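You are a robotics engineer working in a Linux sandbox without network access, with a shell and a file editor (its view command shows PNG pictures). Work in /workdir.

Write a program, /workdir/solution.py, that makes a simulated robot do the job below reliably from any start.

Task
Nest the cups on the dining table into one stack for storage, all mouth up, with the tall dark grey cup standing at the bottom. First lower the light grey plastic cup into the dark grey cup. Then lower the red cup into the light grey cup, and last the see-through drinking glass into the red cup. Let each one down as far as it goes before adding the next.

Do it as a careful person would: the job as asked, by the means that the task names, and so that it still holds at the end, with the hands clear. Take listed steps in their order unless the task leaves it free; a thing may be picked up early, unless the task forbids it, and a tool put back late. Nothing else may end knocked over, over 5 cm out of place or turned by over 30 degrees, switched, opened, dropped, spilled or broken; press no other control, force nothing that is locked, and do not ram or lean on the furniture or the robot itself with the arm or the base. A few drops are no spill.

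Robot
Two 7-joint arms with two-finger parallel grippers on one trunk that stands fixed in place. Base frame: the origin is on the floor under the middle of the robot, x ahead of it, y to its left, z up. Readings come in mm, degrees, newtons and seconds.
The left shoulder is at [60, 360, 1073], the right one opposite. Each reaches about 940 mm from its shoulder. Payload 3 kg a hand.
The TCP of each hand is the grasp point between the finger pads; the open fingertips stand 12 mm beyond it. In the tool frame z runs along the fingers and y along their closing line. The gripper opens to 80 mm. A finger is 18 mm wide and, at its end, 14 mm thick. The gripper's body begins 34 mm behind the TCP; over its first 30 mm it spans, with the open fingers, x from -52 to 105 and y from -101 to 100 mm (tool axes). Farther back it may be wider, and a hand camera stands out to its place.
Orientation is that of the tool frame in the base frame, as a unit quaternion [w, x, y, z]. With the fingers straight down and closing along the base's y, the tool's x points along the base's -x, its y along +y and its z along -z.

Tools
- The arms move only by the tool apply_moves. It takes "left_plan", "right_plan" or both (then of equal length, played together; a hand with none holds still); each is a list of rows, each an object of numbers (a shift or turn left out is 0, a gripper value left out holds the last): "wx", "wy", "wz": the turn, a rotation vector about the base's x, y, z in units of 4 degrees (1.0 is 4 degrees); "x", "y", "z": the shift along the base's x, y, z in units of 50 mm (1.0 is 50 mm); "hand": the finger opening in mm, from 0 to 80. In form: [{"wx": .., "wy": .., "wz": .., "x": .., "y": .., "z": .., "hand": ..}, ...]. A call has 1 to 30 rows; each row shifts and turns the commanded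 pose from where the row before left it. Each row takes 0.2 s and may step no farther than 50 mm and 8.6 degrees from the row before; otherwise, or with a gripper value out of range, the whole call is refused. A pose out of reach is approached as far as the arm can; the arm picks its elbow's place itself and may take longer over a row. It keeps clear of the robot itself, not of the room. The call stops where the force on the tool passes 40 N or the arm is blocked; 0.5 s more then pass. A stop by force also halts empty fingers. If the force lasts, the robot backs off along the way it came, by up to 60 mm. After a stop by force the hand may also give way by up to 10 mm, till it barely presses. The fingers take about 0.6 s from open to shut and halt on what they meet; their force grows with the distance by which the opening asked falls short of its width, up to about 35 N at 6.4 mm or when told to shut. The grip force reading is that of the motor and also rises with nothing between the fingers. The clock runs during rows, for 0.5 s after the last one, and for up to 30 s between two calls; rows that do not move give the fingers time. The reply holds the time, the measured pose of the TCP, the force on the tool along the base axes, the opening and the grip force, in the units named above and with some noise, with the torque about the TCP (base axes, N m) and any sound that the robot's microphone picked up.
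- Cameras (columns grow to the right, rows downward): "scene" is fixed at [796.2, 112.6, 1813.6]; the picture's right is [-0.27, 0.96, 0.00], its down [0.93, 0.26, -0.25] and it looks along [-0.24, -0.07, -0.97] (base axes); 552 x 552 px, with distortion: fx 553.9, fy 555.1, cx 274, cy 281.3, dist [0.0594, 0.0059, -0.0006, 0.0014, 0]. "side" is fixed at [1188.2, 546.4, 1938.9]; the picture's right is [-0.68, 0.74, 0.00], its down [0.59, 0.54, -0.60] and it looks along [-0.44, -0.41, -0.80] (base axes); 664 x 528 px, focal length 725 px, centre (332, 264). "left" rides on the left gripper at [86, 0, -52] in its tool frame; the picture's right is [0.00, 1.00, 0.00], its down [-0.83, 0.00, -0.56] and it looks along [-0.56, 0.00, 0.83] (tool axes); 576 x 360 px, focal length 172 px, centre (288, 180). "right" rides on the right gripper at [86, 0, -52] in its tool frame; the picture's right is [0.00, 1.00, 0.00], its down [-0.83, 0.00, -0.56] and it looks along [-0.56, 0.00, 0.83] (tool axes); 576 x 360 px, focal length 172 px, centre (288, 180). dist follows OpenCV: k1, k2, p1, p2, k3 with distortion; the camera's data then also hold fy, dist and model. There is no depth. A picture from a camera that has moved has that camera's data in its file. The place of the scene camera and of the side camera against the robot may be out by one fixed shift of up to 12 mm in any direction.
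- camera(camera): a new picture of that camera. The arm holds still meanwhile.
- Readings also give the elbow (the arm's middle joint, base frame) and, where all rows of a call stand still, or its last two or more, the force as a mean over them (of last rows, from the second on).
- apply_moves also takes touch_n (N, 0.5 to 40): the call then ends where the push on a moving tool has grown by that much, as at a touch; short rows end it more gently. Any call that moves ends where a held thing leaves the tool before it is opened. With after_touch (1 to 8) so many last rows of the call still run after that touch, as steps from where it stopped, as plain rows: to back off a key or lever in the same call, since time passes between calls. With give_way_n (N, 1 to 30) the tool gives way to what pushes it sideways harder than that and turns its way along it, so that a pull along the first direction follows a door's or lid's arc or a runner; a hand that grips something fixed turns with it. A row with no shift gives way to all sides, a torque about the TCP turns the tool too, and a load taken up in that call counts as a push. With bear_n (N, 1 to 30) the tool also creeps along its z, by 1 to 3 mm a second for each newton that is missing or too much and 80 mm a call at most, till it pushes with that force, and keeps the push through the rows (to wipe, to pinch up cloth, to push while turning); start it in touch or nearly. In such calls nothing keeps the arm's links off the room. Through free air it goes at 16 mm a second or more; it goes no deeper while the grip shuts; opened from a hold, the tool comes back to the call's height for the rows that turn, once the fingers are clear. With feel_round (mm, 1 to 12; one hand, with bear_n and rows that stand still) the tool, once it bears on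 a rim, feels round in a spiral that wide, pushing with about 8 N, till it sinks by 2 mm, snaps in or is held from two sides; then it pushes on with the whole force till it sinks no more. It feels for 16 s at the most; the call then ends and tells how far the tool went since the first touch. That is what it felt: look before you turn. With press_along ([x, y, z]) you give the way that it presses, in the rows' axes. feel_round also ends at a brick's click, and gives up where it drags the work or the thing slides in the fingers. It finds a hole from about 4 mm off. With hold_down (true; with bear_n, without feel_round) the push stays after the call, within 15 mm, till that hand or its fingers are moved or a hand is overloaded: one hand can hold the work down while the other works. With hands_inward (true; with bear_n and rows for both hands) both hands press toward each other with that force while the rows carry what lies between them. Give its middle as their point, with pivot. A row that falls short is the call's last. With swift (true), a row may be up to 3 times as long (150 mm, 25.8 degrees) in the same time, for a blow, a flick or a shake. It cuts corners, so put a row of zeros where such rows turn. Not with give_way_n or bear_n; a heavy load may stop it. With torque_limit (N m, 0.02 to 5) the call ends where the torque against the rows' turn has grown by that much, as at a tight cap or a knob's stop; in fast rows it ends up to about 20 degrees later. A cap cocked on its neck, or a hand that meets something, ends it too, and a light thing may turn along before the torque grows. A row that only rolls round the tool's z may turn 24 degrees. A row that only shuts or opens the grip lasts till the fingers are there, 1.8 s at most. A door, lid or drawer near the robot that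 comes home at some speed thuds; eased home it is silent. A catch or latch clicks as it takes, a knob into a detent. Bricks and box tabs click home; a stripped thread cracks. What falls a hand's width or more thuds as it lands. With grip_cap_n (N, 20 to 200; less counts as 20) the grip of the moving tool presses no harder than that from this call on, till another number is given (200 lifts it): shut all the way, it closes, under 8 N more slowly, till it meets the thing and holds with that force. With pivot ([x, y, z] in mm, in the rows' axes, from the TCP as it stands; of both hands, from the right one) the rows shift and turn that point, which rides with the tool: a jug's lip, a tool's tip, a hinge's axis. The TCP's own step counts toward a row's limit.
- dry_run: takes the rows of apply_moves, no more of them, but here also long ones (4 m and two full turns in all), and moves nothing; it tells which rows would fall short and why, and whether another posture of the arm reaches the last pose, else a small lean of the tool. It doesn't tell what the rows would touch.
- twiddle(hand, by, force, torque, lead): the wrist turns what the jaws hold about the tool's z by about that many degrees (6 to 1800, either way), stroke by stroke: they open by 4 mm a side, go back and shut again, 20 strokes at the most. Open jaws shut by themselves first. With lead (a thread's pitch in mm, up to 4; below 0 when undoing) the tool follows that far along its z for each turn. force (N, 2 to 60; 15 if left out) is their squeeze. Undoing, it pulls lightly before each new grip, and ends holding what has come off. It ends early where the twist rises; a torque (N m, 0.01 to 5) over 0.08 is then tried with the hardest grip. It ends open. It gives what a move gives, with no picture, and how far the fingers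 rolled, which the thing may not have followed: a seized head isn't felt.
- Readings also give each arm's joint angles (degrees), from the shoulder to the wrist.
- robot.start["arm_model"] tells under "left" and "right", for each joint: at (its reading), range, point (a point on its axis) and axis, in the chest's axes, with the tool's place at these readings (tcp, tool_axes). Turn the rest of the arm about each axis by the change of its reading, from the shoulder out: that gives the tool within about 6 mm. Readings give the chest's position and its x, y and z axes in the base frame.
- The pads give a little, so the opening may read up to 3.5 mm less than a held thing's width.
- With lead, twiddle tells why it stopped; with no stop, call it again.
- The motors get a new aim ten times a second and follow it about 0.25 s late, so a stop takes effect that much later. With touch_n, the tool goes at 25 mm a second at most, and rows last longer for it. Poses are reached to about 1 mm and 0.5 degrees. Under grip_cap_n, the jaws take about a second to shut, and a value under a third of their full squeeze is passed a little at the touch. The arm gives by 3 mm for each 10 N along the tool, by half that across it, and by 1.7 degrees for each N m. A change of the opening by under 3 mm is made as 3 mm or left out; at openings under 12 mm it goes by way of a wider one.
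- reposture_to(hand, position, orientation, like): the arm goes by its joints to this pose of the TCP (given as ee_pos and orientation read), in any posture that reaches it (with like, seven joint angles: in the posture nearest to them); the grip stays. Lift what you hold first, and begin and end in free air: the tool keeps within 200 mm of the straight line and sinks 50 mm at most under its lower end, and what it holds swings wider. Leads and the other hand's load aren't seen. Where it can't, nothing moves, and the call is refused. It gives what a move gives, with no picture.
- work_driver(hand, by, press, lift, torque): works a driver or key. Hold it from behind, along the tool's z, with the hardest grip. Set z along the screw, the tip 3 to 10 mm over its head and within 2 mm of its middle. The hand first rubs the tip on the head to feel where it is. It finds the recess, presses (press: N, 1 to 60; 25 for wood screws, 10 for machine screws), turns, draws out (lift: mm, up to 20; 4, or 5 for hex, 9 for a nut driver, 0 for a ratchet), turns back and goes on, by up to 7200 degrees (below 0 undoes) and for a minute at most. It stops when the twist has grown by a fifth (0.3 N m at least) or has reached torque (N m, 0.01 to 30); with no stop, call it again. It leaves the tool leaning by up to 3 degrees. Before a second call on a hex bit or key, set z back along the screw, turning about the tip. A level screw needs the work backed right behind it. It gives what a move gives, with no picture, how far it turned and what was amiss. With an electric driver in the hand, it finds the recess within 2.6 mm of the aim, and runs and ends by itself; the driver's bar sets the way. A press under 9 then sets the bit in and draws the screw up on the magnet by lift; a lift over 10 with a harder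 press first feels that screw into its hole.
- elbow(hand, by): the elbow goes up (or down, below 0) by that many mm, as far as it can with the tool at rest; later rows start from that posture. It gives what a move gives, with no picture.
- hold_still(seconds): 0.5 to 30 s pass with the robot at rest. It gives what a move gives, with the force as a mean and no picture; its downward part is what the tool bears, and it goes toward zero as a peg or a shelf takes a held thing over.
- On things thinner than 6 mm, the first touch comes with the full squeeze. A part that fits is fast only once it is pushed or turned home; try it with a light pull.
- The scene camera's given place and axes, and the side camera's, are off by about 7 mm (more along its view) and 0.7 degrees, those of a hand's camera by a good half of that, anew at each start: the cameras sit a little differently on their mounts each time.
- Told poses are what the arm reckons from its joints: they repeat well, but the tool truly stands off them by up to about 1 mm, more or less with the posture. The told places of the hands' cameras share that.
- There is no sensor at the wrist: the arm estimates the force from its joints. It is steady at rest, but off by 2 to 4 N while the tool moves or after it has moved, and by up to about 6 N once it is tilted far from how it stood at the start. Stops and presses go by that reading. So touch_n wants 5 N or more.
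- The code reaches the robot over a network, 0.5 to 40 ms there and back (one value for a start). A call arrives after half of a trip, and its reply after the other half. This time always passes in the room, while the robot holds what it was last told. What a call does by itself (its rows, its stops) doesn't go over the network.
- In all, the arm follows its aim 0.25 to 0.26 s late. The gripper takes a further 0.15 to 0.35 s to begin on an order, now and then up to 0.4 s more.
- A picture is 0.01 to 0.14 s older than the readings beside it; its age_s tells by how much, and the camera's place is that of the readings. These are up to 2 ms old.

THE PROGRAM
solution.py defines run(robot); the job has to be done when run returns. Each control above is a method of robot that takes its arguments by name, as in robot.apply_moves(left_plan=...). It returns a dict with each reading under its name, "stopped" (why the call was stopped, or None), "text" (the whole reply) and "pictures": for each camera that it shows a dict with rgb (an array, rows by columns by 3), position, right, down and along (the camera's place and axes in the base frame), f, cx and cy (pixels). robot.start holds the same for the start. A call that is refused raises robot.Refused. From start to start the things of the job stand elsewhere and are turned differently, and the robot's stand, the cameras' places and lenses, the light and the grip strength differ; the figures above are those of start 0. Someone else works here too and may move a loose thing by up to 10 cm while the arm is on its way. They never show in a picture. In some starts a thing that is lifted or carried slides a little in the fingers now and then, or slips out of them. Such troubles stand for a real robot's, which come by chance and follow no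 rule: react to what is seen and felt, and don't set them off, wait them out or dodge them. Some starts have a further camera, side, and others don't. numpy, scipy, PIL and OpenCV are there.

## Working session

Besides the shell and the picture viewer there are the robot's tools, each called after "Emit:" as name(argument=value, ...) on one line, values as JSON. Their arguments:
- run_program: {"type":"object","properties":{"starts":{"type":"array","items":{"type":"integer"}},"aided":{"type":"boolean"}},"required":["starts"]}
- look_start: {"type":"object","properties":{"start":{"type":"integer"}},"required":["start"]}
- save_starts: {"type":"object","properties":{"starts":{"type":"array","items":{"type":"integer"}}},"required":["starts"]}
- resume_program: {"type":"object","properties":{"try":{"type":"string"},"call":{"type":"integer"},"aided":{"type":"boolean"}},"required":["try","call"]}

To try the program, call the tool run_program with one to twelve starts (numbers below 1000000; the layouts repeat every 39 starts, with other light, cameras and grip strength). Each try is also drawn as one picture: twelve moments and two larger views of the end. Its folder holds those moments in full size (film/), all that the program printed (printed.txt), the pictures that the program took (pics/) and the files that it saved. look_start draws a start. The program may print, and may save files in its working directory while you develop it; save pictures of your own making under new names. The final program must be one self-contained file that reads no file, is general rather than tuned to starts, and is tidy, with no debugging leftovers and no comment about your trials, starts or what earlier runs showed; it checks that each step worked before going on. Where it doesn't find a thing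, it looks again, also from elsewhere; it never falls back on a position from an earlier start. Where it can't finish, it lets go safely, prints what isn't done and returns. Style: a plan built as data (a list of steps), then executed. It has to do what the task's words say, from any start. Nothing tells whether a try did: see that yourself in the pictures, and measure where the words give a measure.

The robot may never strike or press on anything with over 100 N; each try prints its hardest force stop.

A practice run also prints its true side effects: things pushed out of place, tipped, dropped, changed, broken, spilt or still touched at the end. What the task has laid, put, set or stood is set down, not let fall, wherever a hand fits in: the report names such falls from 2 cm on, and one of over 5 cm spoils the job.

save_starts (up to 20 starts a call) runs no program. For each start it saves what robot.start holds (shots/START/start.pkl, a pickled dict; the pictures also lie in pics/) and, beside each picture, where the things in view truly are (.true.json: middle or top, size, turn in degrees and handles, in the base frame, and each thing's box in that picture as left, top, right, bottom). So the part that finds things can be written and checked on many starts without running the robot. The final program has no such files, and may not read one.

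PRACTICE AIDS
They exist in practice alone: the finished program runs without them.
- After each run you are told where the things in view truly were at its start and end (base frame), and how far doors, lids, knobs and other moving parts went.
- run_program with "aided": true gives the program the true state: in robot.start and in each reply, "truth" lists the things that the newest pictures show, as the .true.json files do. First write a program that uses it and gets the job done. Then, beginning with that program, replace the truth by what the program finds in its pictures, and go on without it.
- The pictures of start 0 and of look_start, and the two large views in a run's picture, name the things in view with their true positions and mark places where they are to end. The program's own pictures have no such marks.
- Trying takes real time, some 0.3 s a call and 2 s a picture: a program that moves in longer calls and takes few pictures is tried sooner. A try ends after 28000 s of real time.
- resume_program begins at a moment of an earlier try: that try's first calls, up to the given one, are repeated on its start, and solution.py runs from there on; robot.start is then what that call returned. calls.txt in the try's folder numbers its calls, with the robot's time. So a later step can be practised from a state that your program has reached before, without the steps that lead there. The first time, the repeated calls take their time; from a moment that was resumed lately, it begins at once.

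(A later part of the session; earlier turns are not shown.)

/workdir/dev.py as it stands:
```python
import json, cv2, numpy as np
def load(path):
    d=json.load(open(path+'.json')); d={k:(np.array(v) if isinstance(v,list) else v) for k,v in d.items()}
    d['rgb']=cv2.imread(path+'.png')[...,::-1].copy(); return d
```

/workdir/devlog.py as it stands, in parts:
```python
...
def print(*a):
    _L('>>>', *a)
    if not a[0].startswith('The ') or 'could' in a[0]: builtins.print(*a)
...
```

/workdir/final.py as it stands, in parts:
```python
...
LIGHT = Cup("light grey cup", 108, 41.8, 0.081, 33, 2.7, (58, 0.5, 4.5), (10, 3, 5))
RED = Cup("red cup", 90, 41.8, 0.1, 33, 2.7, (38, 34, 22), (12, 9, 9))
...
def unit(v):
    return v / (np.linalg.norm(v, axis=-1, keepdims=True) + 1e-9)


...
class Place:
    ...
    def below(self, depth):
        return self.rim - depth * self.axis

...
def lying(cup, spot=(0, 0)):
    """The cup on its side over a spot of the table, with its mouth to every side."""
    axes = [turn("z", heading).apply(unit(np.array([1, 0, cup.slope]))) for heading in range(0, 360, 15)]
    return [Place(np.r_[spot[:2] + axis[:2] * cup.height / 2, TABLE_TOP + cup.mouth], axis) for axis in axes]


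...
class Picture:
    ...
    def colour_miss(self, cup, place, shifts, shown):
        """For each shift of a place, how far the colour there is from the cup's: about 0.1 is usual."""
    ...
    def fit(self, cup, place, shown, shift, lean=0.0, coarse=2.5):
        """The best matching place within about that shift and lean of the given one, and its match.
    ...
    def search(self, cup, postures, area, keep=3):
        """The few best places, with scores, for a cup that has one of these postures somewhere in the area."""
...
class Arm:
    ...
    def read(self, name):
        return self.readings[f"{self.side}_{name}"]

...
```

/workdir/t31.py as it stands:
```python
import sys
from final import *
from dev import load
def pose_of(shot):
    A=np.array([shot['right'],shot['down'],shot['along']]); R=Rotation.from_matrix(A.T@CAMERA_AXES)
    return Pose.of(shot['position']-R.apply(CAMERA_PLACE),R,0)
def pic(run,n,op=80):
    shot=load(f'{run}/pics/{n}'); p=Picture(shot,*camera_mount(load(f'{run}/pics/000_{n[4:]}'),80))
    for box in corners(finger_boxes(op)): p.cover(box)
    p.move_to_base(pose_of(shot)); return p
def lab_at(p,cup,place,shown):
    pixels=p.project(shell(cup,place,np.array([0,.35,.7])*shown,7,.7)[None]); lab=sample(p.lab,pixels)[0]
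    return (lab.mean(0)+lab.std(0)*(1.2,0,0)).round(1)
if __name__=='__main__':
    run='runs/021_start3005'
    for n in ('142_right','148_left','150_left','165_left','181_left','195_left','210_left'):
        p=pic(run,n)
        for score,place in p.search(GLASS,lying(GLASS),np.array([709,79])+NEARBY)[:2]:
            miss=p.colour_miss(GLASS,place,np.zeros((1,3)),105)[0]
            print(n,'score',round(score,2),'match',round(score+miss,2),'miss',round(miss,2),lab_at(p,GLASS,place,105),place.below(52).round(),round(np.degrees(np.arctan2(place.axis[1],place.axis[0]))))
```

```bash
cd /workdir; for s in 110 111; do echo "=== $s"; awk '/^TIPPED/{p=1} p' runs/024_start$s/log.txt | cut -c1-210 | head -75; done
```

```text
=== 110
TIPPED
 67  110.9 l survey/pictures_from_next_lookout/park/travel/move [419.1, 529.4, 1178.9] [0.3, -0.6, 0.7] 31.8  
 68  113.8 l survey/pictures_from_next_lookout/travel/move [599.8, 229.1, 1149.9] [-0.6, 0.0, -0.3] 31.8  
 69  116.7 r survey/pictures_from_next_lookout/travel/move [600.2, -229.9, 1149.7] [1.2, -1.3, 0.7] 32.4  
 70    look#20 left  L[478, 157, 941]t0 D[479, 157, 888]t0 Rmid[730.0, 375.0, 797.0]t86 G[783, -28, 865]t0
 71    look#21 right  L[478, 157, 941]t0 D[479, 157, 888]t0 Rmid[730.0, 375.0, 797.0]t86 G[783, -28, 865]t0
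 72    look#22 scene  L[478, 157, 941]t0 D[479, 157, 888]t0 Rmid[730.0, 375.0, 797.0]t86 G[783, -28, 865]t0
 73    look#23 side  L[478, 157, 941]t0 D[479, 157, 888]t0 Rmid[730.0, 375.0, 797.0]t86 G[783, -28, 865]t0
           sight red cup 1 []
           sight red cup 1 []
           sight drinking glass 1 [(1.1, 'P[786.8, -25.1, 865.0]t0.0')]
           sight light grey cup 1 [(1.43, 'P[479.9, 157.8, 940.8]t0.0')]
           sight red cup 24 [(2.44, 'P[713.2, 420.9, 801.8]t84.3h112'), (0.33, 'P[750.4, 336.8, 801.8]t84.3h-65')]
         survey {'red ': 'P[713.2, 420.9, 801.8]t84.3h112', 'ligh': 'P[479.9, 157.8, 940.8]t0.0', 'drin': 'P[786.8, -25.1, 865.0]t0.0'} 16.7s
 74  136.6 r take/choose_grip/park/travel/move [420.4, -529.9, 1180.7] [0.4, -2.0, -0.1] 32.4  
 75    dry 15 every row is in reach
         choose left side-1 pitch20 @[755.0, 421.0, 804.0][106.0, -3.0, 64.0] stretch 617 0.3s
 76  142.5 l take/approach/travel/move [736.6, 479.0, 1019.8] [1.9, -0.6, 0.4] 31.8  
 77    look#24 left  L[478, 157, 941]t0 D[479, 157, 888]t0 Rmid[730.0, 375.0, 797.0]t86 G[783, -28, 865]t0
           sc [0.83, 0.58, 0.37]
         follow red cup 2.4 P[711.6, 419.1, 801.8]t84.3h111
           sc [0.7, 0.7, 0.7]
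         follow drinking glass 6.4 P[780.6, -26.9, 865.0]t0.0
           sc [0.67, 0.31, 0.19]
         follow light grey cup 7.0 P[474.7, 153.2, 940.8]t0.0
 78  146.0 l take/approach/move [737.0, 474.9, 833.0] [2.1, 1.1, 0.1] 31.8  
 79    look#25 left  L[478, 157, 941]t0 D[479, 157, 888]t0 Rmid[730.0, 375.0, 797.0]t86 G[783, -28, 865]t0
           sc [0.68, 0.32, 0.35]
         follow red cup 3.5 P[713.8, 418.4, 799.2]t84.9h110
 80  147.7 l take/approach/move [738.6, 475.6, 830.4] [0.9, 1.7, -0.4] 31.8  
 81    look#26 left  L[478, 157, 941]t0 D[479, 157, 888]t0 Rmid[730.0, 375.0, 797.0]t86 G[783, -28, 865]t0
           sc [0.7, 0.34, 0.37]
         follow red cup 0.5 P[713.5, 418.0, 799.5]t84.9h111
 82  149.6 l take/approach/move [746.8, 450.7, 821.0] [1.0, 5.1, 10.8] 31.8  
 83  150.3 l take/approach/move [745.6, 450.4, 821.2] [0.6, 5.7, 17.9] 31.8  
 84    look#27 left  L[478, 157, 941]t0 D[479, 157, 888]t0 Rmid[730.0, 375.0, 797.0]t86 G[783, -28, 865]t0
           sc [0.65, 0.42, 0.25]
         follow red cup 0.6 P[713.2, 417.6, 799.3]t85.0h111
 85  152.5 l take/feel [748.0, 446.1, 819.7] [0.1, 2.2, 3.6] 31.8 TOUCH 
 86  153.6 l take/move [737.0, 484.8, 839.4] [1.1, 1.6, -0.2] 31.8  
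>>> Setback: the fingers met something on their way to the red cup.
 87  160.1 l survey/pictures_from_next_lookout/park/travel/move [431.1, 527.4, 1172.3] [-0.3, 0.6, 1.0] 31.8  
 88  161.3 l survey/pictures_from_next_lookout/park/travel/move [420.5, 529.7, 1179.2] [-0.1, -0.1, 0.2] 31.8  
 89  164.0 l survey/pictures_from_next_lookout/travel/move [419.7, 200.7, 1170.8] [-1.3, 0.9, -0.4] 31.8  
 90  166.9 r survey/pictures_from_next_lookout/travel/move [420.3, -198.9, 1169.4] [-0.2, -1.0, 0.4] 32.4  
 91    look#28 left  L[478, 157, 941]t0 D[479, 157, 888]t0 Rmid[733.0, 370.0, 797.0]t86 G[783, -28, 865]t0
 92    look#29 right  L[478, 157, 941]t0 D[479, 157, 888]t0 Rmid[733.0, 370.0, 797.0]t86 G[783, -28, 865]t0
 93    look#30 scene  L[478, 157, 941]t0 D[479, 157, 888]t0 Rmid[733.0, 370.0, 797.0]t86 G[783, -28, 865]t0
 94    look#31 side  L[478, 157, 941]t0 D[479, 157, 888]t0 Rmid[733.0, 370.0, 797.0]t86 G[783, -28, 865]t0
           sight red cup 1 []
           sight red cup 1 []
           sight drinking glass 1 [(0.83, 'P[784.2, -28.2, 865.0]t0.0')]
           sight light grey cup 1 [(1.6, 'P[481.0, 159.1, 940.8]t0.0'), (0.15, 'P[1014.0, -38.9, 940.8]t0.0')]
           sight red cup 24 [(2.24, 'P[713.1, 412.2, 801.8]t84.3h117'), (0.44, 'P[755.5, 333.4, 801.8]t84.3h-68')]
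         survey {'red ': 'P[713.1, 412.2, 801.8]t84.3h117', 'ligh': 'P[481.0, 159.1, 940.8]t0.0', 'drin': 'P[784.2, -28.2, 865.0]t0.0'} 16.3s
 95  186.4 r take/choose_grip/park/travel/move [420.4, -530.6, 1180.1] [1.2, -1.2, 0.6] 32.4  
 96    dry 16 every row is in reach
         choose left side-1 pitch30 @[747.0, 414.0, 824.0][106.0, -33.0, 49.0] stretch 539 0.3s
 97  192.8 l take/approach/travel/move [713.8, 453.7, 1020.2] [1.1, 4.1, 0.0] 31.8  
 98    look#32 left  L[478, 157, 941]t0 D[479, 157, 888]t0 Rmid[733.0, 370.0, 797.0]t86 G[783, -28, 865]t0
           sc [0.75, 0.5, 0.31]
         follow red cup 2.6 P[710.5, 411.9, 801.8]t84.3h116
           sc [0.16, -0.71, 0.14]
         follow drinking glass None P[784.2, -28.2, 865.0]t0.0
           sc [-0.9, -0.97, -0.7]
         follow light grey cup None P[481.0, 159.1, 940.8]t0.0
 99  195.8 l take/approach/move [711.3, 452.8, 857.6] [1.4, 3.5, 0.0] 31.8  
100    look#33 left  L[478, 157, 941]t0 D[479, 157, 888]t0 Rmid[733.0, 370.0, 797.0]t86 G[783, -28, 865]t0
           sc [0.59, 0.31, 0.23]
         follow red cup 3.8 P[712.6, 411.1, 798.7]t85.5h117
101  197.2 l take/approach/move [712.4, 452.9, 854.3] [2.5, 1.6, 0.0] 31.8  
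102    look#34 left  L[478, 157, 941]t0 D[479, 157, 888]t0 Rmid[733.0, 370.0, 797.0]t86 G[783, -28, 865]t0
           sc [0.6, 0.3, 0.26]
         follow red cup 0.2 P[712.5, 411.0, 798.9]t85.5h117
103  198.8 l take/approach/move [728.5, 435.1, 839.1] [-0.2, 3.8, 5.5] 31.8  
=== 111
TIPPED
 67  108.0 l survey/pictures_from_next_lookout/park/travel/move [419.8, 530.9, 1180.4] [-0.2, -0.6, 1.0] 31.7  
 68  110.7 l survey/pictures_from_next_lookout/travel/move [599.9, 229.1, 1149.7] [-3.0, -0.1, 0.4] 31.7  
 69  113.4 r survey/pictures_from_next_lookout/travel/move [600.9, -229.8, 1150.0] [0.3, -0.1, 2.0] 31.9  
 70    look#19 left  L[523, 197, 940]t0 D[523, 197, 888]t0 Rmid[707.0, 384.0, 797.0]t86 G[763, -30, 865]t0
 71    look#20 right  L[523, 197, 940]t0 D[523, 197, 888]t0 Rmid[707.0, 384.0, 797.0]t86 G[763, -30, 865]t0
 72    look#21 scene  L[523, 197, 940]t0 D[523, 197, 888]t0 Rmid[707.0, 384.0, 797.0]t86 G[763, -30, 865]t0
 73    look#22 side  L[523, 197, 940]t0 D[523, 197, 888]t0 Rmid[707.0, 384.0, 797.0]t86 G[763, -30, 865]t0
           sight red cup 1 []
           sight red cup 1 []
           sight drinking glass 1 [(0.86, 'P[763.4, -28.5, 865.0]t0.0')]
           sight light grey cup 1 [(1.16, 'P[522.9, 197.2, 940.5]t0.0')]
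           sight red cup 24 [(2.21, 'P[683.0, 424.6, 801.8]t84.3h121'), (0.27, 'P[732.0, 346.3, 801.8]t84.3h-58')]
         survey {'red ': 'P[683.0, 424.6, 801.8]t84.3h121', 'ligh': 'P[522.9, 197.2, 940.5]t0.0', 'drin': 'P[763.4, -28.5, 865.0]t0.0'} 16.1s
         choose None 0.3s
 74  133.3 r take/first/choose_grip/park/travel/move [419.1, -530.3, 1180.1] [-0.7, 0.8, 1.4] 31.9  
 75    dry 16 every row is in reach
         choose left side1 pitch-38 @[715.0, 433.0, 825.0][-70.0, 33.0, -41.0] stretch 498 0.9s
 76  138.2 l take/approach/travel/move [680.3, 461.4, 1020.3] [-1.1, 0.8, -0.2] 31.7  
 77    look#23 left  L[523, 197, 940]t0 D[523, 197, 888]t0 Rmid[707.0, 384.0, 797.0]t86 G[763, -30, 865]t0
           sc [0.49, 0.32, 0.21]
         follow red cup 1.8 P[684.3, 423.4, 801.8]t84.3h121
           sc [0.32, 0.31, 0.32]
         follow drinking glass None P[763.4, -28.5, 865.0]t0.0
           sc [0.7, 0.24, 0.7]
         follow light grey cup 4.1 P[526.7, 198.9, 940.5]t0.0
 78  141.3 l take/approach/move [681.3, 459.0, 860.5] [-1.4, -1.1, 0.2] 31.7  
 79    look#24 left  L[523, 197, 940]t0 D[523, 197, 888]t0 Rmid[707.0, 384.0, 797.0]t86 G[763, -30, 865]t0
           sc [0.11, -0.02, -0.09]
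         follow red cup None P[684.3, 423.4, 801.8]t84.3h121
>>> Setback: the red cup does not show where it was.
 80  147.4 l survey/pictures_from_next_lookout/park/travel/move [419.7, 529.4, 1180.3] [-0.7, -0.1, -0.3] 31.7  
 81  150.1 l survey/pictures_from_next_lookout/travel/move [419.8, 200.1, 1170.9] [-2.5, -0.2, 0.9] 31.7  
 82  152.9 r survey/pictures_from_next_lookout/travel/move [420.6, -200.5, 1169.8] [-0.1, 0.8, 2.5] 31.9  
 83    look#25 left  L[523, 197, 940]t0 D[523, 197, 888]t0 Rmid[707.0, 384.0, 797.0]t86 G[763, -30, 865]t0
 84    look#26 right  L[523, 197, 940]t0 D[523, 197, 888]t0 Rmid[707.0, 384.0, 797.0]t86 G[763, -30, 865]t0
 85    look#27 scene  L[523, 197, 940]t0 D[523, 197, 888]t0 Rmid[707.0, 384.0, 797.0]t86 G[763, -30, 865]t0
 86    look#28 side  L[523, 197, 940]t0 D[523, 197, 888]t0 Rmid[707.0, 384.0, 797.0]t86 G[763, -30, 865]t0
           sight red cup 1 []
           sight red cup 1 []
           sight drinking glass 1 [(0.88, 'P[772.0, -28.7, 865.0]t0.0'), (0.15, 'P[423.2, 529.5, 865.0]t0.0')]
           sight light grey cup 1 [(1.27, 'P[522.7, 198.7, 940.5]t0.0'), (0.18, 'P[1019.6, -13.0, 940.5]t0.0')]
           sight red cup 24 [(2.16, 'P[682.9, 426.9, 801.8]t84.3h119'), (0.56, 'P[728.8, 346.7, 801.8]t84.3h-63')]
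         survey {'red ': 'P[682.9, 426.9, 801.8]t84.3h119', 'ligh': 'P[522.7, 198.7, 940.5]t0.0', 'drin': 'P[772.0, -28.7, 865.0]t0.0'} 17.8s
         choose None 0.3s
 87  174.6 r take/first/choose_grip/park/travel/move [419.4, -530.2, 1179.2] [-1.1, 0.7, 0.5] 31.9  
 88    dry 14 every row is in reach
         choose left side-1 pitch-38 @[661.0, 404.0, 827.0][-50.0, -37.0, -40.0] stretch 545 0.8s
 89  178.9 l take/approach/travel/move [656.3, 449.4, 1020.1] [-2.0, -0.5, 1.8] 31.7  
 90    look#29 left  L[523, 197, 940]t0 D[523, 197, 888]t0 Rmid[707.0, 384.0, 797.0]t86 G[763, -30, 865]t0
           sc [0.58, 0.24, 0.36]
         follow red cup 2.1 P[683.2, 424.8, 801.8]t84.3h121
           sc [0.33, 0.31, 0.19]
         follow drinking glass None P[772.0, -28.7, 865.0]t0.0
           sc [0.58, 0.23, 0.18]
         follow light grey cup 4.6 P[525.7, 202.2, 940.5]t0.0
 91  182.0 l take/approach/move [656.9, 446.7, 862.2] [-0.1, -0.5, -0.9] 31.7  
 92    look#30 left  L[523, 197, 940]t0 D[523, 197, 888]t0 Rmid[707.0, 384.0, 797.0]t86 G[763, -30, 865]t0
           sc [0.04, 0.08, 0.05]
         follow red cup None P[683.2, 424.8, 801.8]t84.3h121
>>> Setback: the red cup does not show where it was.
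 93  187.5 l survey/pictures_from_next_lookout/park/travel/move [420.2, 530.9, 1180.3] [-1.3, -2.1, -1.1] 31.7  
 94  189.8 l survey/pictures_from_next_lookout/travel/move [650.0, 479.4, 1129.4] [-1.7, -1.1, -0.5] 31.7  
 95  192.3 r survey/pictures_from_next_lookout/travel/move [649.9, -479.7, 1130.4] [0.1, 0.6, -0.4] 31.9  
 96    look#31 left  L[523, 197, 940]t0 D[523, 197, 888]t0 Rmid[707.0, 384.0, 797.0]t86 G[763, -30, 865]t0
 97    look#32 right  L[523, 197, 940]t0 D[523, 197, 888]t0 Rmid[707.0, 384.0, 797.0]t86 G[763, -30, 865]t0
 98    look#33 scene  L[523, 197, 940]t0 D[523, 197, 888]t0 Rmid[707.0, 384.0, 797.0]t86 G[763, -30, 865]t0
 99    look#34 side  L[523, 197, 940]t0 D[523, 197, 888]t0 Rmid[707.0, 384.0, 797.0]t86 G[763, -30, 865]t0
           sight red cup 1 []
           sight red cup 1 []
           sight drinking glass 1 [(0.88, 'P[766.8, -29.8, 865.0]t0.0')]
           sight light grey cup 1 [(1.48, 'P[525.5, 198.5, 940.5]t0.0')]
           sight red cup 24 [(2.15, 'P[685.1, 425.1, 801.8]t84.3h120'), (0.47, 'P[733.3, 357.6, 801.8]t84.3h-49')]
         survey {'red ': 'P[685.1, 425.1, 801.8]t84.3h120', 'ligh': 'P[525.5, 198.5, 940.5]t0.0', 'drin': 'P[766.8, -29.8, 865.0]t0.0'} 14.1s
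         choose None 0.2s
```

```bash
cd /workdir && for s in 112 118; do echo "=== $s"; awk '/^TIPPED/{p=1} p' runs/024_start$s/log.txt | cut -c1-210 | head -48; done
```

```text
=== 112
TIPPED
 23   49.0 l survey/pictures_from_next_lookout/park/travel/move [420.4, 529.7, 1181.3] [1.7, 0.4, 1.2] 31.5  
 24   51.7 l survey/pictures_from_next_lookout/travel/move [601.3, 229.4, 1148.9] [0.8, -0.4, 0.0] 31.5  
 25   54.5 r survey/pictures_from_next_lookout/travel/move [600.5, -229.6, 1149.7] [-0.6, -1.2, -1.8] 80.0  
 26    look#8 left  Lmid[583.0, 238.0, 797.0]t86 D[521, 197, 888]t0 R[704, 247, 850]t0 G[889, -136, 865]t0
 27    look#9 right  Lmid[583.0, 238.0, 797.0]t86 D[521, 197, 888]t0 R[704, 247, 850]t0 G[889, -136, 865]t0
 28    look#10 scene  Lmid[583.0, 238.0, 797.0]t86 D[521, 197, 888]t0 R[704, 247, 850]t0 G[889, -136, 865]t0
 29    look#11 side  Lmid[583.0, 238.0, 797.0]t86 D[521, 197, 888]t0 R[704, 247, 850]t0 G[889, -136, 865]t0
           sight light grey cup 1 [(0.35, 'P[519.7, 201.4, 868.0]t0.0')]
           sight light grey cup 1 []
           sight red cup 1 [(1.88, 'P[700.9, 251.1, 850.0]t0.0')]
           sight drinking glass 1 [(0.97, 'P[894.4, -141.3, 865.0]t0.0')]
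           sight dark grey cup 1 [(1.62, 'P[518.1, 198.0, 888.0]t0.0')]
           sight light grey cup 24 [(1.6, 'P[561.0, 290.6, 801.8]t85.4h109'), (0.32, 'P[969.6, 749.9, 801.8]t85.4h41')]
         survey {'red ': 'P[700.9, 251.1, 850.0]t0.0', 'ligh': 'P[561.0, 290.6, 801.8]t85.4h109', 'dark': 'P[518.1, 198.0, 888.0]t0.0', 'drin': 'P[894.4, -141.3, 865.0]t0.0'} 22.7s
         choose None 0.3s
 30   80.9 r take/first/choose_grip/park/travel/move [419.6, -530.8, 1180.6] [1.2, 0.0, 0.7] 80.0  
 31    dry 14 every row is in reach
         choose left side-1 pitch-38 @[534.0, 272.0, 826.0][-62.0, -35.0, -43.0] stretch 416 0.7s
 32   85.9 l take/approach/travel/move [536.0, 318.4, 969.6] [1.8, -0.2, 0.8] 31.5  
 33    look#12 left  Lmid[583.0, 238.0, 797.0]t86 D[521, 197, 888]t0 R[704, 247, 850]t0 G[889, -136, 865]t0
           sc [0.64, 0.35, 0.34]
         follow light grey cup 5.5 P[565.4, 287.3, 801.8]t85.4h110
           sc [0.71, 0.71, 0.11]
         follow dark grey cup 6.1 P[522.2, 193.4, 888.0]t0.0
           sc [0.77, 0.24, 0.27]
         follow red cup 8.1 P[706.2, 245.0, 850.0]t0.0
           sc [0.39, 0.42, 0.39]
         follow drinking glass None P[894.4, -141.3, 865.0]t0.0
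 34   89.0 l take/approach/move [540.8, 313.4, 860.1] [1.1, 0.6, 0.4] 31.5  
 35    look#13 left  Lmid[583.0, 238.0, 797.0]t86 D[521, 197, 888]t0 R[704, 247, 850]t0 G[889, -136, 865]t0
           sc [0.15, 0.24, 0.14]
         follow light grey cup None P[565.4, 287.3, 801.8]t85.4h110
>>> Setback: the light grey cup does not show where it was.
 36   94.6 l survey/pictures_from_next_lookout/park/travel/move [418.9, 529.8, 1179.2] [-0.3, -0.2, -0.1] 31.5  
 37   97.3 l survey/pictures_from_next_lookout/travel/move [420.0, 199.9, 1170.2] [-0.1, -0.3, 0.4] 31.5  
 38  100.1 r survey/pictures_from_next_lookout/travel/move [419.1, -198.8, 1169.5] [0.1, -1.1, -0.2] 80.0  
 39    look#14 left  Lmid[583.0, 238.0, 797.0]t86 D[521, 197, 888]t0 R[704, 247, 850]t0 G[889, -136, 865]t0
 40    look#15 right  Lmid[583.0, 238.0, 797.0]t86 D[521, 197, 888]t0 R[704, 247, 850]t0 G[889, -136, 865]t0
 41    look#16 scene  Lmid[583.0, 238.0, 797.0]t86 D[521, 197, 888]t0 R[704, 247, 850]t0 G[889, -136, 865]t0
 42    look#17 side  Lmid[583.0, 238.0, 797.0]t86 D[521, 197, 888]t0 R[704, 247, 850]t0 G[889, -136, 865]t0
           sight light grey cup 1 []
           sight light grey cup 1 []
           sight red cup 1 [(2.02, 'P[701.1, 251.2, 850.0]t0.0')]
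           sight drinking glass 1 [(0.75, 'P[887.9, -132.6, 865.0]t0.0')]
           sight dark grey cup 1 [(1.82, 'P[525.0, 194.3, 888.0]t0.0')]
           sight light grey cup 24 [(1.11, 'P[569.1, 290.4, 801.8]t85.4h107'), (0.42, 'P[591.4, 181.0, 801.8]t85.4h-84')]
         survey {'red ': 'P[701.1, 251.2, 850.0]t0.0', 'ligh': 'P[569.1, 290.4, 801.8]t85.4h107', 'dark': 'P[525.0, 194.3, 888.0]t0.0', 'drin': 'P[887.9, -132.6, 865.0]t0.0'} 22.6s
=== 118
TIPPED
 22   46.8 l survey/pictures_from_next_lookout/park/travel/move [419.6, 529.9, 1180.0] [2.2, 1.4, 2.3] 31.7  
 23   49.7 l survey/pictures_from_next_lookout/travel/move [600.0, 230.3, 1150.3] [-0.9, 0.9, 0.4] 31.7  
 24   52.4 r survey/pictures_from_next_lookout/travel/move [600.1, -229.8, 1149.5] [0.7, 0.8, -1.7] 80.0  
 25    look#7 left  Lmid[836.0, 22.0, 799.0]t84 D[582, 88, 888]t0 R[748, 182, 850]t0 G[835, -49, 865]t0
 26    look#8 right  Lmid[836.0, 22.0, 799.0]t84 D[582, 88, 888]t0 R[748, 182, 850]t0 G[835, -49, 865]t0
 27    look#9 scene  Lmid[836.0, 22.0, 799.0]t84 D[582, 88, 888]t0 R[748, 182, 850]t0 G[835, -49, 865]t0
           sight light grey cup 1 [(0.4, 'P[588.5, 81.0, 868.0]t0.0')]
           sight light grey cup 1 []
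           sight red cup 1 [(1.44, 'P[750.9, 184.6, 850.0]t0.0')]
           sight drinking glass 1 [(0.78, 'P[839.2, -47.4, 865.0]t0.0')]
           sight dark grey cup 1 [(1.28, 'P[583.6, 89.2, 888.0]t0.0')]
           sight light grey cup 24 [(1.66, 'P[891.4, 37.6, 801.8]t85.4h13'), (0.18, 'P[1101.3, -85.8, 801.8]t85.4h-79')]
         survey {'red ': 'P[750.9, 184.6, 850.0]t0.0', 'dark': 'P[583.6, 89.2, 888.0]t0.0', 'ligh': 'P[891.4, 37.6, 801.8]t85.4h13', 'drin': 'P[839.2, -47.4, 865.0]t0.0'} 14.5s
         choose None 0.2s
         choose None 0.5s
         choose None 0.6s
         choose None 0.6s
         choose None 0.5s
>>> Setback: no arm can get hold of the light grey cup.
 28   75.4 r survey/pictures_from_next_lookout/park/travel/move [420.3, -531.0, 1180.1] [0.9, 1.4, -0.4] 80.0  
 29   78.3 l survey/pictures_from_next_lookout/park/travel/move [419.5, 530.5, 1180.1] [2.5, 0.3, 2.1] 31.7  
 30   81.0 l survey/pictures_from_next_lookout/travel/move [420.7, 199.3, 1169.9] [0.4, 0.8, 2.0] 31.7  
 31   83.7 r survey/pictures_from_next_lookout/travel/move [419.8, -199.3, 1170.3] [0.8, 0.1, -1.4] 80.0  
 32    look#10 left  Lmid[836.0, 22.0, 799.0]t84 D[582, 88, 888]t0 R[748, 182, 850]t0 G[835, -49, 865]t0
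 33    look#11 right  Lmid[836.0, 22.0, 799.0]t84 D[582, 88, 888]t0 R[748, 182, 850]t0 G[835, -49, 865]t0
 34    look#12 scene  Lmid[836.0, 22.0, 799.0]t84 D[582, 88, 888]t0 R[748, 182, 850]t0 G[835, -49, 865]t0
           sight light grey cup 1 [(0.62, 'P[598.8, 83.2, 868.0]t0.0')]
           sight light grey cup 1 []
           sight red cup 1 [(1.28, 'P[751.9, 186.8, 850.0]t0.0')]
           sight drinking glass 1 [(0.57, 'P[840.7, -47.6, 865.0]t0.0')]
           sight dark grey cup 1 [(1.48, 'P[584.6, 90.9, 888.0]t0.0')]
           sight drinking glass 24 [(0.35, 'P[1093.5, -88.3, 795.0]t89.3h-80'), (0.24, 'P[1073.9, 15.3, 795.0]t89.3h102')]
           sight light grey cup 24 [(1.28, 'P[894.5, 38.4, 801.8]t85.4h11'), (0.2, 'P[847.6, -54.2, 801.8]t85.4h-63')]
         survey {'red ': 'P[751.9, 186.8, 850.0]t0.0', 'dark': 'P[584.6, 90.9, 888.0]t0.0', 'ligh': 'P[894.5, 38.4, 801.8]t85.4h11', 'drin': 'P[840.7, -47.6, 865.0]t0.0'} 21.8s
         choose None 0.2s
         choose None 0.5s
         choose None 0.5s
         choose None 0.5s
         choose None 0.5s
>>> Setback: no arm can get hold of the light grey cup.
 35  113.2 l survey/pictures_from_next_lookout/park/travel/move [419.7, 529.8, 1180.2] [0.4, 0.6, 2.2] 31.7  
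 36  115.9 r survey/pictures_from_next_lookout/park/travel/move [420.0, -530.3, 1180.2] [1.0, 0.4, -0.9] 80.0  
 37  118.4 l survey/pictures_from_next_lookout/travel/move [650.4, 480.1, 1129.5] [0.8, 0.5, 0.6] 31.7  
 38  120.8 r survey/pictures_from_next_lookout/travel/move [650.4, -479.0, 1130.3] [-0.2, -0.5, 0.2] 80.0  
 39    look#13 left  Lmid[836.0, 22.0, 799.0]t84 D[582, 88, 888]t0 R[748, 182, 850]t0 G[835, -49, 865]t0
 40    look#14 right  Lmid[836.0, 22.0, 799.0]t84 D[582, 88, 888]t0 R[748, 182, 850]t0 G[835, -49, 865]t0
 41    look#15 scene  Lmid[836.0, 22.0, 799.0]t84 D[582, 88, 888]t0 R[748, 182, 850]t0 G[835, -49, 865]t0
```

```bash
cd /workdir && awk '/^TIPPED/{p=1} p' runs/024_start110/log.txt | cut -c1-170 | tail -n +76 | grep -v "sight\|look#\|survey/\|  sc " | head -70; ls runs/024_start111/pics | grep png | sed -n 24,36p | tr '\n' ' '; ls runs/024_start112/pics | grep png | sed -n 14,20p | tr '\n' ' '; ls runs/024_start110/pics | grep png | sed -n 28,42p | tr '\n' ' '; cat sheet.py 2>/dev/null | head -30; ls *.py *.sh | tr '\n' ' '
```

```text
         follow red cup 7.0 P[712.9, 404.0, 799.5]t85.1h121
105  200.5 l take/approach/move [725.8, 428.1, 839.5] [1.8, 3.8, 2.2] 31.8  
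         follow red cup None P[712.9, 404.0, 799.5]t85.1h121
>>> Setback: the red cup does not show where it was.
         survey {'red ': 'P[710.2, 404.3, 801.8]t84.3h128', 'ligh': 'P[477.9, 170.6, 940.8]t0.0', 'drin': 'P[790.4, -35.2, 865.0]t0.0'} 13.2s
         choose None 0.2s
115  230.9 r take/first/choose_grip/park/travel/move [418.8, -529.8, 1179.9] [-0.4, -0.4, -0.3] 32.4  
116    dry 15 every row is in reach
         choose left side1 pitch-38 @[741.0, 417.0, 824.0][-62.0, 32.0, -42.0] stretch 512 0.6s
117  234.7 l take/approach/travel/move [704.5, 440.9, 1020.5] [0.3, 0.9, -0.6] 31.8  
         follow red cup 8.9 P[708.9, 395.5, 801.8]t84.3h127
         follow drinking glass None P[790.4, -35.2, 865.0]t0.0
         follow light grey cup None P[477.9, 170.6, 940.8]t0.0
119  237.7 l take/approach/move [702.7, 432.0, 861.5] [-0.4, 1.6, -0.2] 31.8  
         follow red cup None P[708.9, 395.5, 801.8]t84.3h127
>>> Setback: the red cup does not show where it was.
         survey {'red ': 'P[709.4, 398.1, 801.8]t84.3h131', 'ligh': 'P[483.0, 157.4, 940.8]t0.0', 'drin': 'P[790.7, -26.5, 865.0]t0.0'} 13.7s
         choose None 0.2s
128    dry 16 every row is in reach
         choose left side1 pitch-38 @[739.0, 412.0, 825.0][-60.0, 33.0, -41.0] stretch 506 0.6s
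129  263.8 l take/approach/travel/move [700.6, 433.6, 1020.8] [1.1, 0.9, 0.5] 31.8  
         follow red cup 3.4 P[708.7, 394.8, 801.8]t84.3h128
         follow drinking glass None P[790.7, -26.5, 865.0]t0.0
         follow light grey cup None P[483.0, 157.4, 940.8]t0.0
131  266.7 l take/approach/move [701.4, 430.2, 861.3] [0.8, 2.6, 0.6] 31.8  
         follow red cup None P[708.7, 394.8, 801.8]t84.3h128
>>> Setback: the red cup does not show where it was.
         survey {'red ': 'P[710.1, 397.6, 801.8]t84.3h129', 'ligh': 'P[480.1, 157.9, 940.8]t0.0', 'drin': 'P[787.7, -25.8, 865.0]t0.0'} 14.9s
         choose None 0.2s
140  296.8 r take/first/choose_grip/park/travel/move [419.7, -529.9, 1179.8] [1.0, -0.8, 0.9] 32.4  
141    dry 16 every row is in reach
         choose left side-1 pitch-38 @[692.0, 371.0, 827.0][-40.0, -36.0, -41.0] stretch 535 0.7s
142  301.1 l take/approach/travel/move [679.9, 414.5, 1020.8] [0.5, 3.0, 2.4] 31.8  
         follow red cup 3.4 P[706.7, 397.3, 801.8]t84.3h129
         follow drinking glass 3.3 P[788.6, -29.0, 865.0]t0.0
         follow light grey cup None P[480.1, 157.9, 940.8]t0.0
144  304.1 l take/approach/move [676.3, 413.7, 861.7] [0.2, 1.8, 1.5] 31.8  
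         follow red cup None P[706.7, 397.3, 801.8]t84.3h129
>>> Setback: the red cup does not show where it was.
         survey {'red ': 'P[708.6, 396.0, 801.8]t84.3h128', 'ligh': 'P[479.3, 158.0, 940.8]t0.0', 'drin': 'P[785.1, -27.4, 865.0]t0.0'} 14.9s
         choose None 0.3s
153  333.5 r take/first/choose_grip/park/travel/move [419.7, -530.7, 1181.0] [0.4, -0.7, 0.5] 32.4  
154    dry 16 every row is in reach
         choose left side-1 pitch-38 @[691.0, 370.0, 827.0][-40.0, -36.0, -41.0] stretch 536 0.7s
155  337.8 l take/approach/travel/move [678.7, 414.0, 1021.0] [0.8, 2.8, 2.0] 31.8  
         follow red cup 1.6 P[707.6, 397.2, 801.8]t84.3h128
         follow drinking glass 9.8 P[791.5, -34.8, 865.0]t0.0
         follow light grey cup None P[479.3, 158.0, 940.8]t0.0
157  341.0 l take/approach/move [678.8, 414.8, 861.8] [-1.2, 3.9, -0.1] 31.8  
         follow red cup None P[707.6, 397.2, 801.8]t84.3h128
>>> Setback: the red cup does not show where it was.
         survey {'red ': 'P[712.3, 404.6, 801.8]t84.3h125', 'ligh': 'P[482.7, 155.8, 940.8]t0.0', 'drin': 'P[789.7, -31.0, 865.0]t0.0'} 19.4s
         choose None 0.3s
166  373.8 r take/first/choose_grip/park/travel/move [420.1, -530.4, 1179.7] [1.9, -1.1, 0.6] 32.4  
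167    dry 15 left hand would fall short: row 15 (row 15: joint 1, 3, 7 at its end (1 is at the shoulder); short by 112.0 mm and 0.0 degrees; another posture of the arm r
168    dry 16 every row is in reach
         choose left side1 pitch-38 @[743.0, 414.0, 826.0][-66.0, 36.0, -41.0] stretch 512 0.8s
169  377.8 l take/approach/travel/move [704.1, 438.8, 1020.9] [1.8, 1.1, 1.6] 31.8  
         follow red cup 10.7 P[709.0, 394.4, 801.8]t84.3h128
         follow drinking glass None P[789.7, -31.0, 865.0]t0.0
         follow light grey cup None P[482.7, 155.8, 940.8]t0.0
171  381.1 l take/approach/move [699.0, 427.9, 860.9] [1.7, 1.5, 0.3] 31.8  
         follow red cup None P[709.0, 394.4, 801.8]t84.3h128
>>> Setback: the red cup does not show where it was.
         survey {'red ': 'P[706.5, 396.3, 801.8]t84.3h131', 'ligh': 'P[483.2, 156.3, 940.8]t0.0', 'drin': 'P[792.1, -29.2, 865.0]t0.0'} 20.7s
         choose None 0.3s
180    dry 15 every row is in reach
         choose left side-1 pitch-38 @[689.0, 369.0, 826.0][-38.0, -35.0, -41.0] stretch 525 0.8s
181  413.9 l take/approach/travel/move [674.9, 411.0, 1021.5] [0.2, 0.9, 1.0] 31.8  
         follow red cup 1.0 P[706.8, 397.3, 801.8]t84.3h128
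086_right.png 087_scene.png 088_side.png 093_left.png 096_left.png 101_left.png 102_right.png 103_scene.png 104_side.png 109_left.png 111_left.png 116_left.png 117_right.png 033_scene.png 034_side.png 039_left.png 042_left.png 048_left.png 049_right.png 050_scene.png 094_left.png 097_left.png 099_left.png 102_left.png 110_left.png 111_right.png 112_scene.png 113_side.png 118_left.png 120_left.png 123_left.png 125_left.png 127_left.png 133_left.png 134_right.png aided1.py an1.py an2.py build.sh dev.py devfar.py devlog.py devtip.py ds.py final.py final_v4.py fing.py held.py lg.sh mont.py part1.py part1_v1.py part1_v2.py part1_v3.py part1_v4.py part1_v5.py part2.py part2_v1.py part2_v2.py part2_v3.py part2_v4.py part2_v5.py per.py per_old.py prof.py sh.py solution.py solution_v3.py solution_v4.py solution_v5.py summ.py t1.py t10.py t11.py t12.py t13.py t14.py t15.py t16.py t17.py t18.py t19.py t2.py t20.py t21.py t22.py t23.py t24.py t25.py t26.py t27.py t28.py t29.py t3.py t30.py t31.py t32.py t33.py t34.py t35.py t4.py t5.py t6.py t7.py t8.py t9.py vis.py 
```

```bash
cd /workdir && cat mont.py; python - <<'E'
import cv2,numpy as np
L=[('024_start111','093_left'),('024_start111','096_left'),('024_start112','039_left'),('024_start112','042_left'),('024_start110','094_left'),('024_start110','102_left'),('024_start110','125_left'),('024_start110','127_left')]
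ims=[]
for r,n in L:
    im=cv2.imread(f'runs/{r}/pics/{n}.png'); cv2.putText(im,r[-3:]+' '+n,(5,20),0,.6,(0,255,255),2); ims.append(im)
cv2.imwrite('sheet024.png',np.vstack([np.hstack(ims[i:i+2]) for i in range(0,8,2)]))
E
```

```text
import pickle, numpy as np, cv2, sys
def sheet(ims, cols, name, scale=1):
    h=max(i.shape[0] for i in ims); w=max(i.shape[1] for i in ims)
    rows=(len(ims)+cols-1)//cols
    S=np.zeros((rows*h,cols*w,3),np.uint8)
    for k,i in enumerate(ims): S[k//cols*h:k//cols*h+i.shape[0],k%cols*w:k%cols*w+i.shape[1]]=i
    if scale!=1: S=cv2.resize(S,None,fx=scale,fy=scale,interpolation=cv2.INTER_AREA if scale<1 else cv2.INTER_CUBIC)
    cv2.imwrite(name,S[...,::-1])
if __name__=='__main__':
    ims=[]
    for s in [1,3,4,6,9,14,18,21,23,26,28,35]:
        d=pickle.load(open(f'shots/{s}/start.pkl','rb'))
        im=d['pictures']['scene']['rgb'].copy(); cv2.putText(im,str(s),(5,25),0,0.9,(255,0,0),2); ims.append(im)
    sheet(ims,4,'v/scenes.png',0.85)
    d=pickle.load(open(f'shots/0/start.pkl','rb'))
    sheet([cv2.resize(d['pictures']['side']['rgb'][240:500,180:480],None,fx=4,fy=4,interpolation=cv2.INTER_CUBIC)],1,'v/side0.png')
```

View /workdir/sheet024.png

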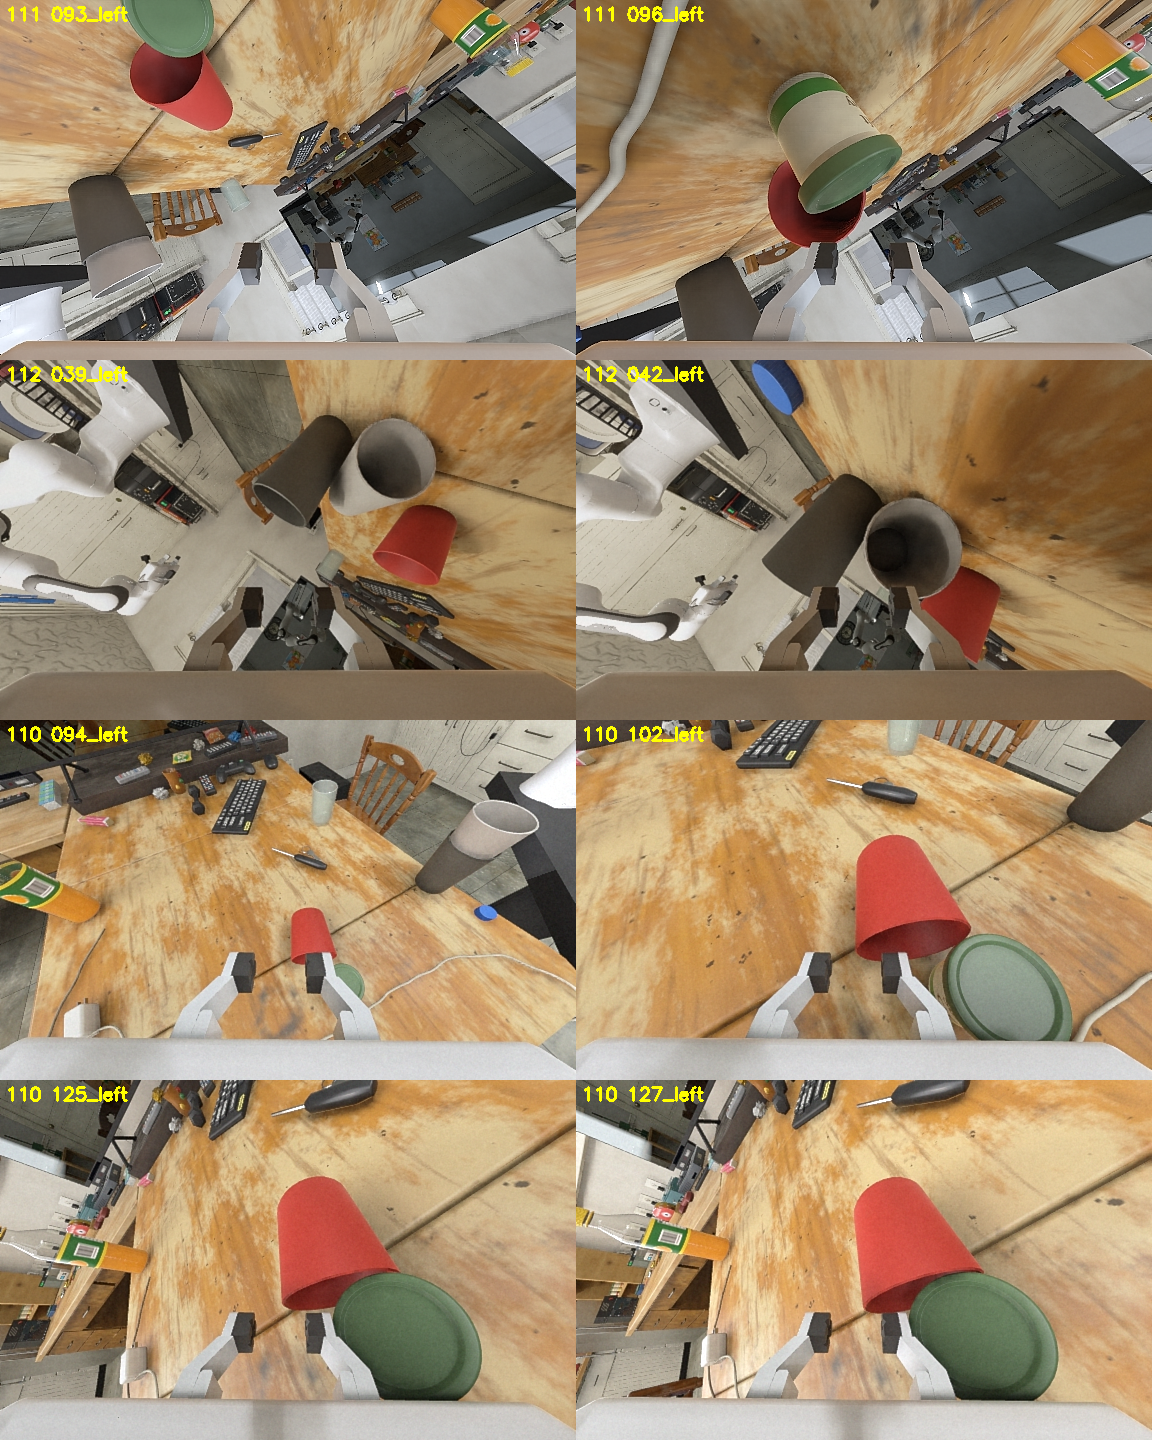

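```bash
cd /workdir && python - <<'E'
import glob,re,collections
rows=[]
for f in sorted(glob.glob('runs/0*/log.txt')):
    if int(f[5:8])<9: continue
    L=open(f).read().split('\n')
    for i,l in enumerate(L):
        m=re.match(r'\s+choose (left|right) side(-?\d) pitch(-?\d+)',l)
        if not m: continue
        cup=None;out='?';fz=0
        for j,k in enumerate(L[i+1:i+70]):
            mm=re.match(r'\s+follow (\w+).*t([\d.]+)',k)
            if mm and not cup: cup=(mm[1],float(mm[2]))
            w=re.search(r'approach/move \[[^\]]*\] (\[[^\]]*\])',k)
            if w: fz=max(fz,max(abs(v) for v in eval(w[1])))
            if k.startswith('>>> Setback'): out=k[13:70]; break
            if re.match(r'\s+choose',k): out='replanned'; break
            if re.match(r'\s+held',k): out='held'; break
        if cup and cup[1]>60: rows.append((cup[0],int(m[3]),out,f[5:-8],fz))
C=collections.defaultdict(list)
for c,p,o,r,fz in rows: C[(c,p,o)].append(r[2:3]+':'+r[9:] if False else r[:3]+':'+r[9:]+(f'({fz:.0f}N)' if fz>5 else ''))
for k in sorted(C): print(k,len(C[k]),' '.join(dict.fromkeys(C[k])))
E
```

```text
('drinking', -135, 'held') 4 012:119
('drinking', -95, 'held') 3 010:119 013:207 022:2040
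('drinking', 30, 'held') 7 012:117 012:119 013:207 022:2040 022:2043 022:2047 022:3007
('drinking', 30, 'the drinking glass is no longer between the fingers.') 1 022:3007
('drinking', 42, 'held') 2 017:235 022:2049
('drinking', 95, 'held') 4 012:119 017:235 022:2049 022:3007
('drinking', 95, 'the drinking glass does not show where it was.') 6 011:119
('drinking', 115, 'held') 3 012:117 022:2043 022:2047
('drinking', 115, 'the drinking glass does not show where it was.') 5 011:117
('light', -115, 'held') 1 024:114
('light', -38, 'the light grey cup does not show where it was.') 10 024:112
('light', 30, 'held') 1 024:114
('red', -95, 'held') 2 024:115 024:116
('red', -38, 'the red cup does not show where it was.') 18 024:110 024:111
('red', 20, 'the fingers met something on their way to the red cup.') 1 024:110(18N)
('red', 30, 'held') 1 024:115
('red', 30, 'the red cup does not show where it was.') 1 024:110(6N)
('red', 42, 'held') 1 024:116
```

```bash
cd /workdir && export OMP_NUM_THREADS=1 OPENBLAS_NUM_THREADS=1; cat > t36.py <<'E'
from t31 import *
import glob,re
np.set_printoptions(suppress=True)
for run,cup,mid,head in (('024_start112',LIGHT,(583,238),110),('024_start111',RED,(707,384),120),('024_start114',LIGHT,None,None),('024_start115',RED,None,None),('024_start116',RED,None,None),('024_start110',RED,None,None),('024_start118',LIGHT,None,None)):
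    run='runs/'+run
    files=[f.split('/')[-1][:-4] for f in sorted(glob.glob(run+'/pics/*.png')) if '/000_' not in f]
    k=0;n=0
    for l in open(run+'/log.txt'):
        w=l.split()
        if len(w)>1 and w[1].startswith('look#'):
            k=int(w[1][5:]); m=re.search(('L' if cup==LIGHT else 'R')+r'mid(\[[^\]]*\])t8',l)
            if not m or w[2] not in('left','right'): continue
            mid=np.array(eval(m[1])); name=files[k-1]; p=pic(run,name,32)
            if np.linalg.norm(p.eye-mid)>330 or mid[2]>803 or n>5: continue
            n+=1
            match,place=max(((m,pl) for pl,m in (p.fit(cup,q,cup.height,(4,4,0),(0,0,6)) for q in lying(cup,mid))),key=itemgetter(0))
            view=np.degrees(np.arccos(unit(p.eye-place.below(cup.height/2))@place.axis))
            print(run[-3:],name,cup.name[:3],'dist',round(np.linalg.norm(p.eye-mid)),'view',round(view),'match',round(match,2),'miss',p.colour_miss(cup,place,np.zeros((1,3)),cup.height).round(2),lab_at(p,cup,place,cup.height))
E
timeout 550 python t36.py
```

```text
112 039_left lig dist 254 view 35 match 0.66 miss [0.01] [66.2  0.9  7.4]
112 042_left lig dist 199 view 16 match 0.59 miss [0.37] [25.5  1.2  4.5]
112 056_left lig dist 250 view 35 match 0.66 miss [0.01] [68.8  1.1  7.6]
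112 059_left lig dist 200 view 16 match 0.63 miss [0.33] [28.2  1.2  4.8]
112 073_left lig dist 248 view 36 match 0.68 miss [0.] [72.   1.1  7.7]
112 075_left lig dist 200 view 14 match 0.59 miss [0.32] [29.1  1.2  4.9]
111 093_left red dist 277 view 44 match 0.53 miss [0.04] [54.5 31.4 20.7]
111 096_left red dist 191 view 77 match 0.32 miss [0.43] [54.4 -2.  13.5]
111 109_left red dist 279 view 44 match 0.61 miss [0.03] [62.3 37.2 23. ]
111 111_left red dist 193 view 160 match 0.49 miss [0.46] [ 8.7 11.6  5.2]
111 124_left red dist 277 view 44 match 0.53 miss [0.04] [55.9 32.2 21.3]
111 126_left red dist 191 view 120 match 0.33 miss [0.48] [56.  -4.4 12.6]
114 043_left lig dist 263 view 92 match 0.95 miss [0.01] [81.6  0.9  4.5]
114 045_left lig dist 170 view 96 match 0.81 miss [0.] [77.9  0.9  4.8]
114 047_left lig dist 143 view 92 match 0.75 miss [0.] [73.9  0.9  4.6]
114 061_left lig dist 94 view 82 match 0.69 miss [0.01] [68.3  0.8  4.3]
114 064_left lig dist 170 view 98 match 0.7 miss [0.] [76.8  0.8  5. ]
114 071_left lig dist 293 view 68 match 0.76 miss [0.01] [83.   1.2  4.8]
115 079_left red dist 290 view 74 match 0.8 miss [0.01] [57.8 45.2 28.8]
115 082_left red dist 159 view 66 match 0.8 miss [0.01] [57.9 45.2 28.3]
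115 084_left red dist 133 view 59 match 0.69 miss [0.] [52.3 42.3 26.2]
115 099_left red dist 94 view 39 match 0.49 miss [0.04] [43.1 33.6 21. ]
115 102_left red dist 156 view 66 match 0.56 miss [0.01] [52.6 39.5 26.3]
115 108_left red dist 321 view 72 match 0.75 miss [0.] [52.  43.1 27.5]
116 088_left red dist 296 view 74 match 0.73 miss [0.01] [43.5 41.1 27. ]
116 090_left red dist 162 view 67 match 0.7 miss [0.01] [42.7 40.9 27.1]
116 092_left red dist 138 view 60 match 0.62 miss [0.01] [41.5 40.4 26.5]
116 109_left red dist 97 view 43 match 0.57 miss [0.08] [35.6 29.8 19. ]
116 113_left red dist 163 view 67 match 0.79 miss [0.] [50.5 42.  26.3]
116 119_left red dist 307 view 76 match 0.88 miss [0.01] [56.7 39.9 25.5]
110 097_left red dist 180 view 50 match 0.72 miss [0.02] [62.4 47.6 31.1]
110 099_left red dist 179 view 49 match 0.7 miss [0.01] [57.7 44.2 28.5]
110 102_left red dist 157 view 56 match 0.66 miss [0.01] [62.9 42.3 28. ]
110 118_left red dist 324 view 71 match 0.75 miss [0.] [53.8 42.  29.4]
110 120_left red dist 174 view 58 match 0.57 miss [0.01] [51.5 37.6 27.6]
110 123_left red dist 172 view 58 match 0.6 miss [0.01] [54.7 39.5 28.9]
```

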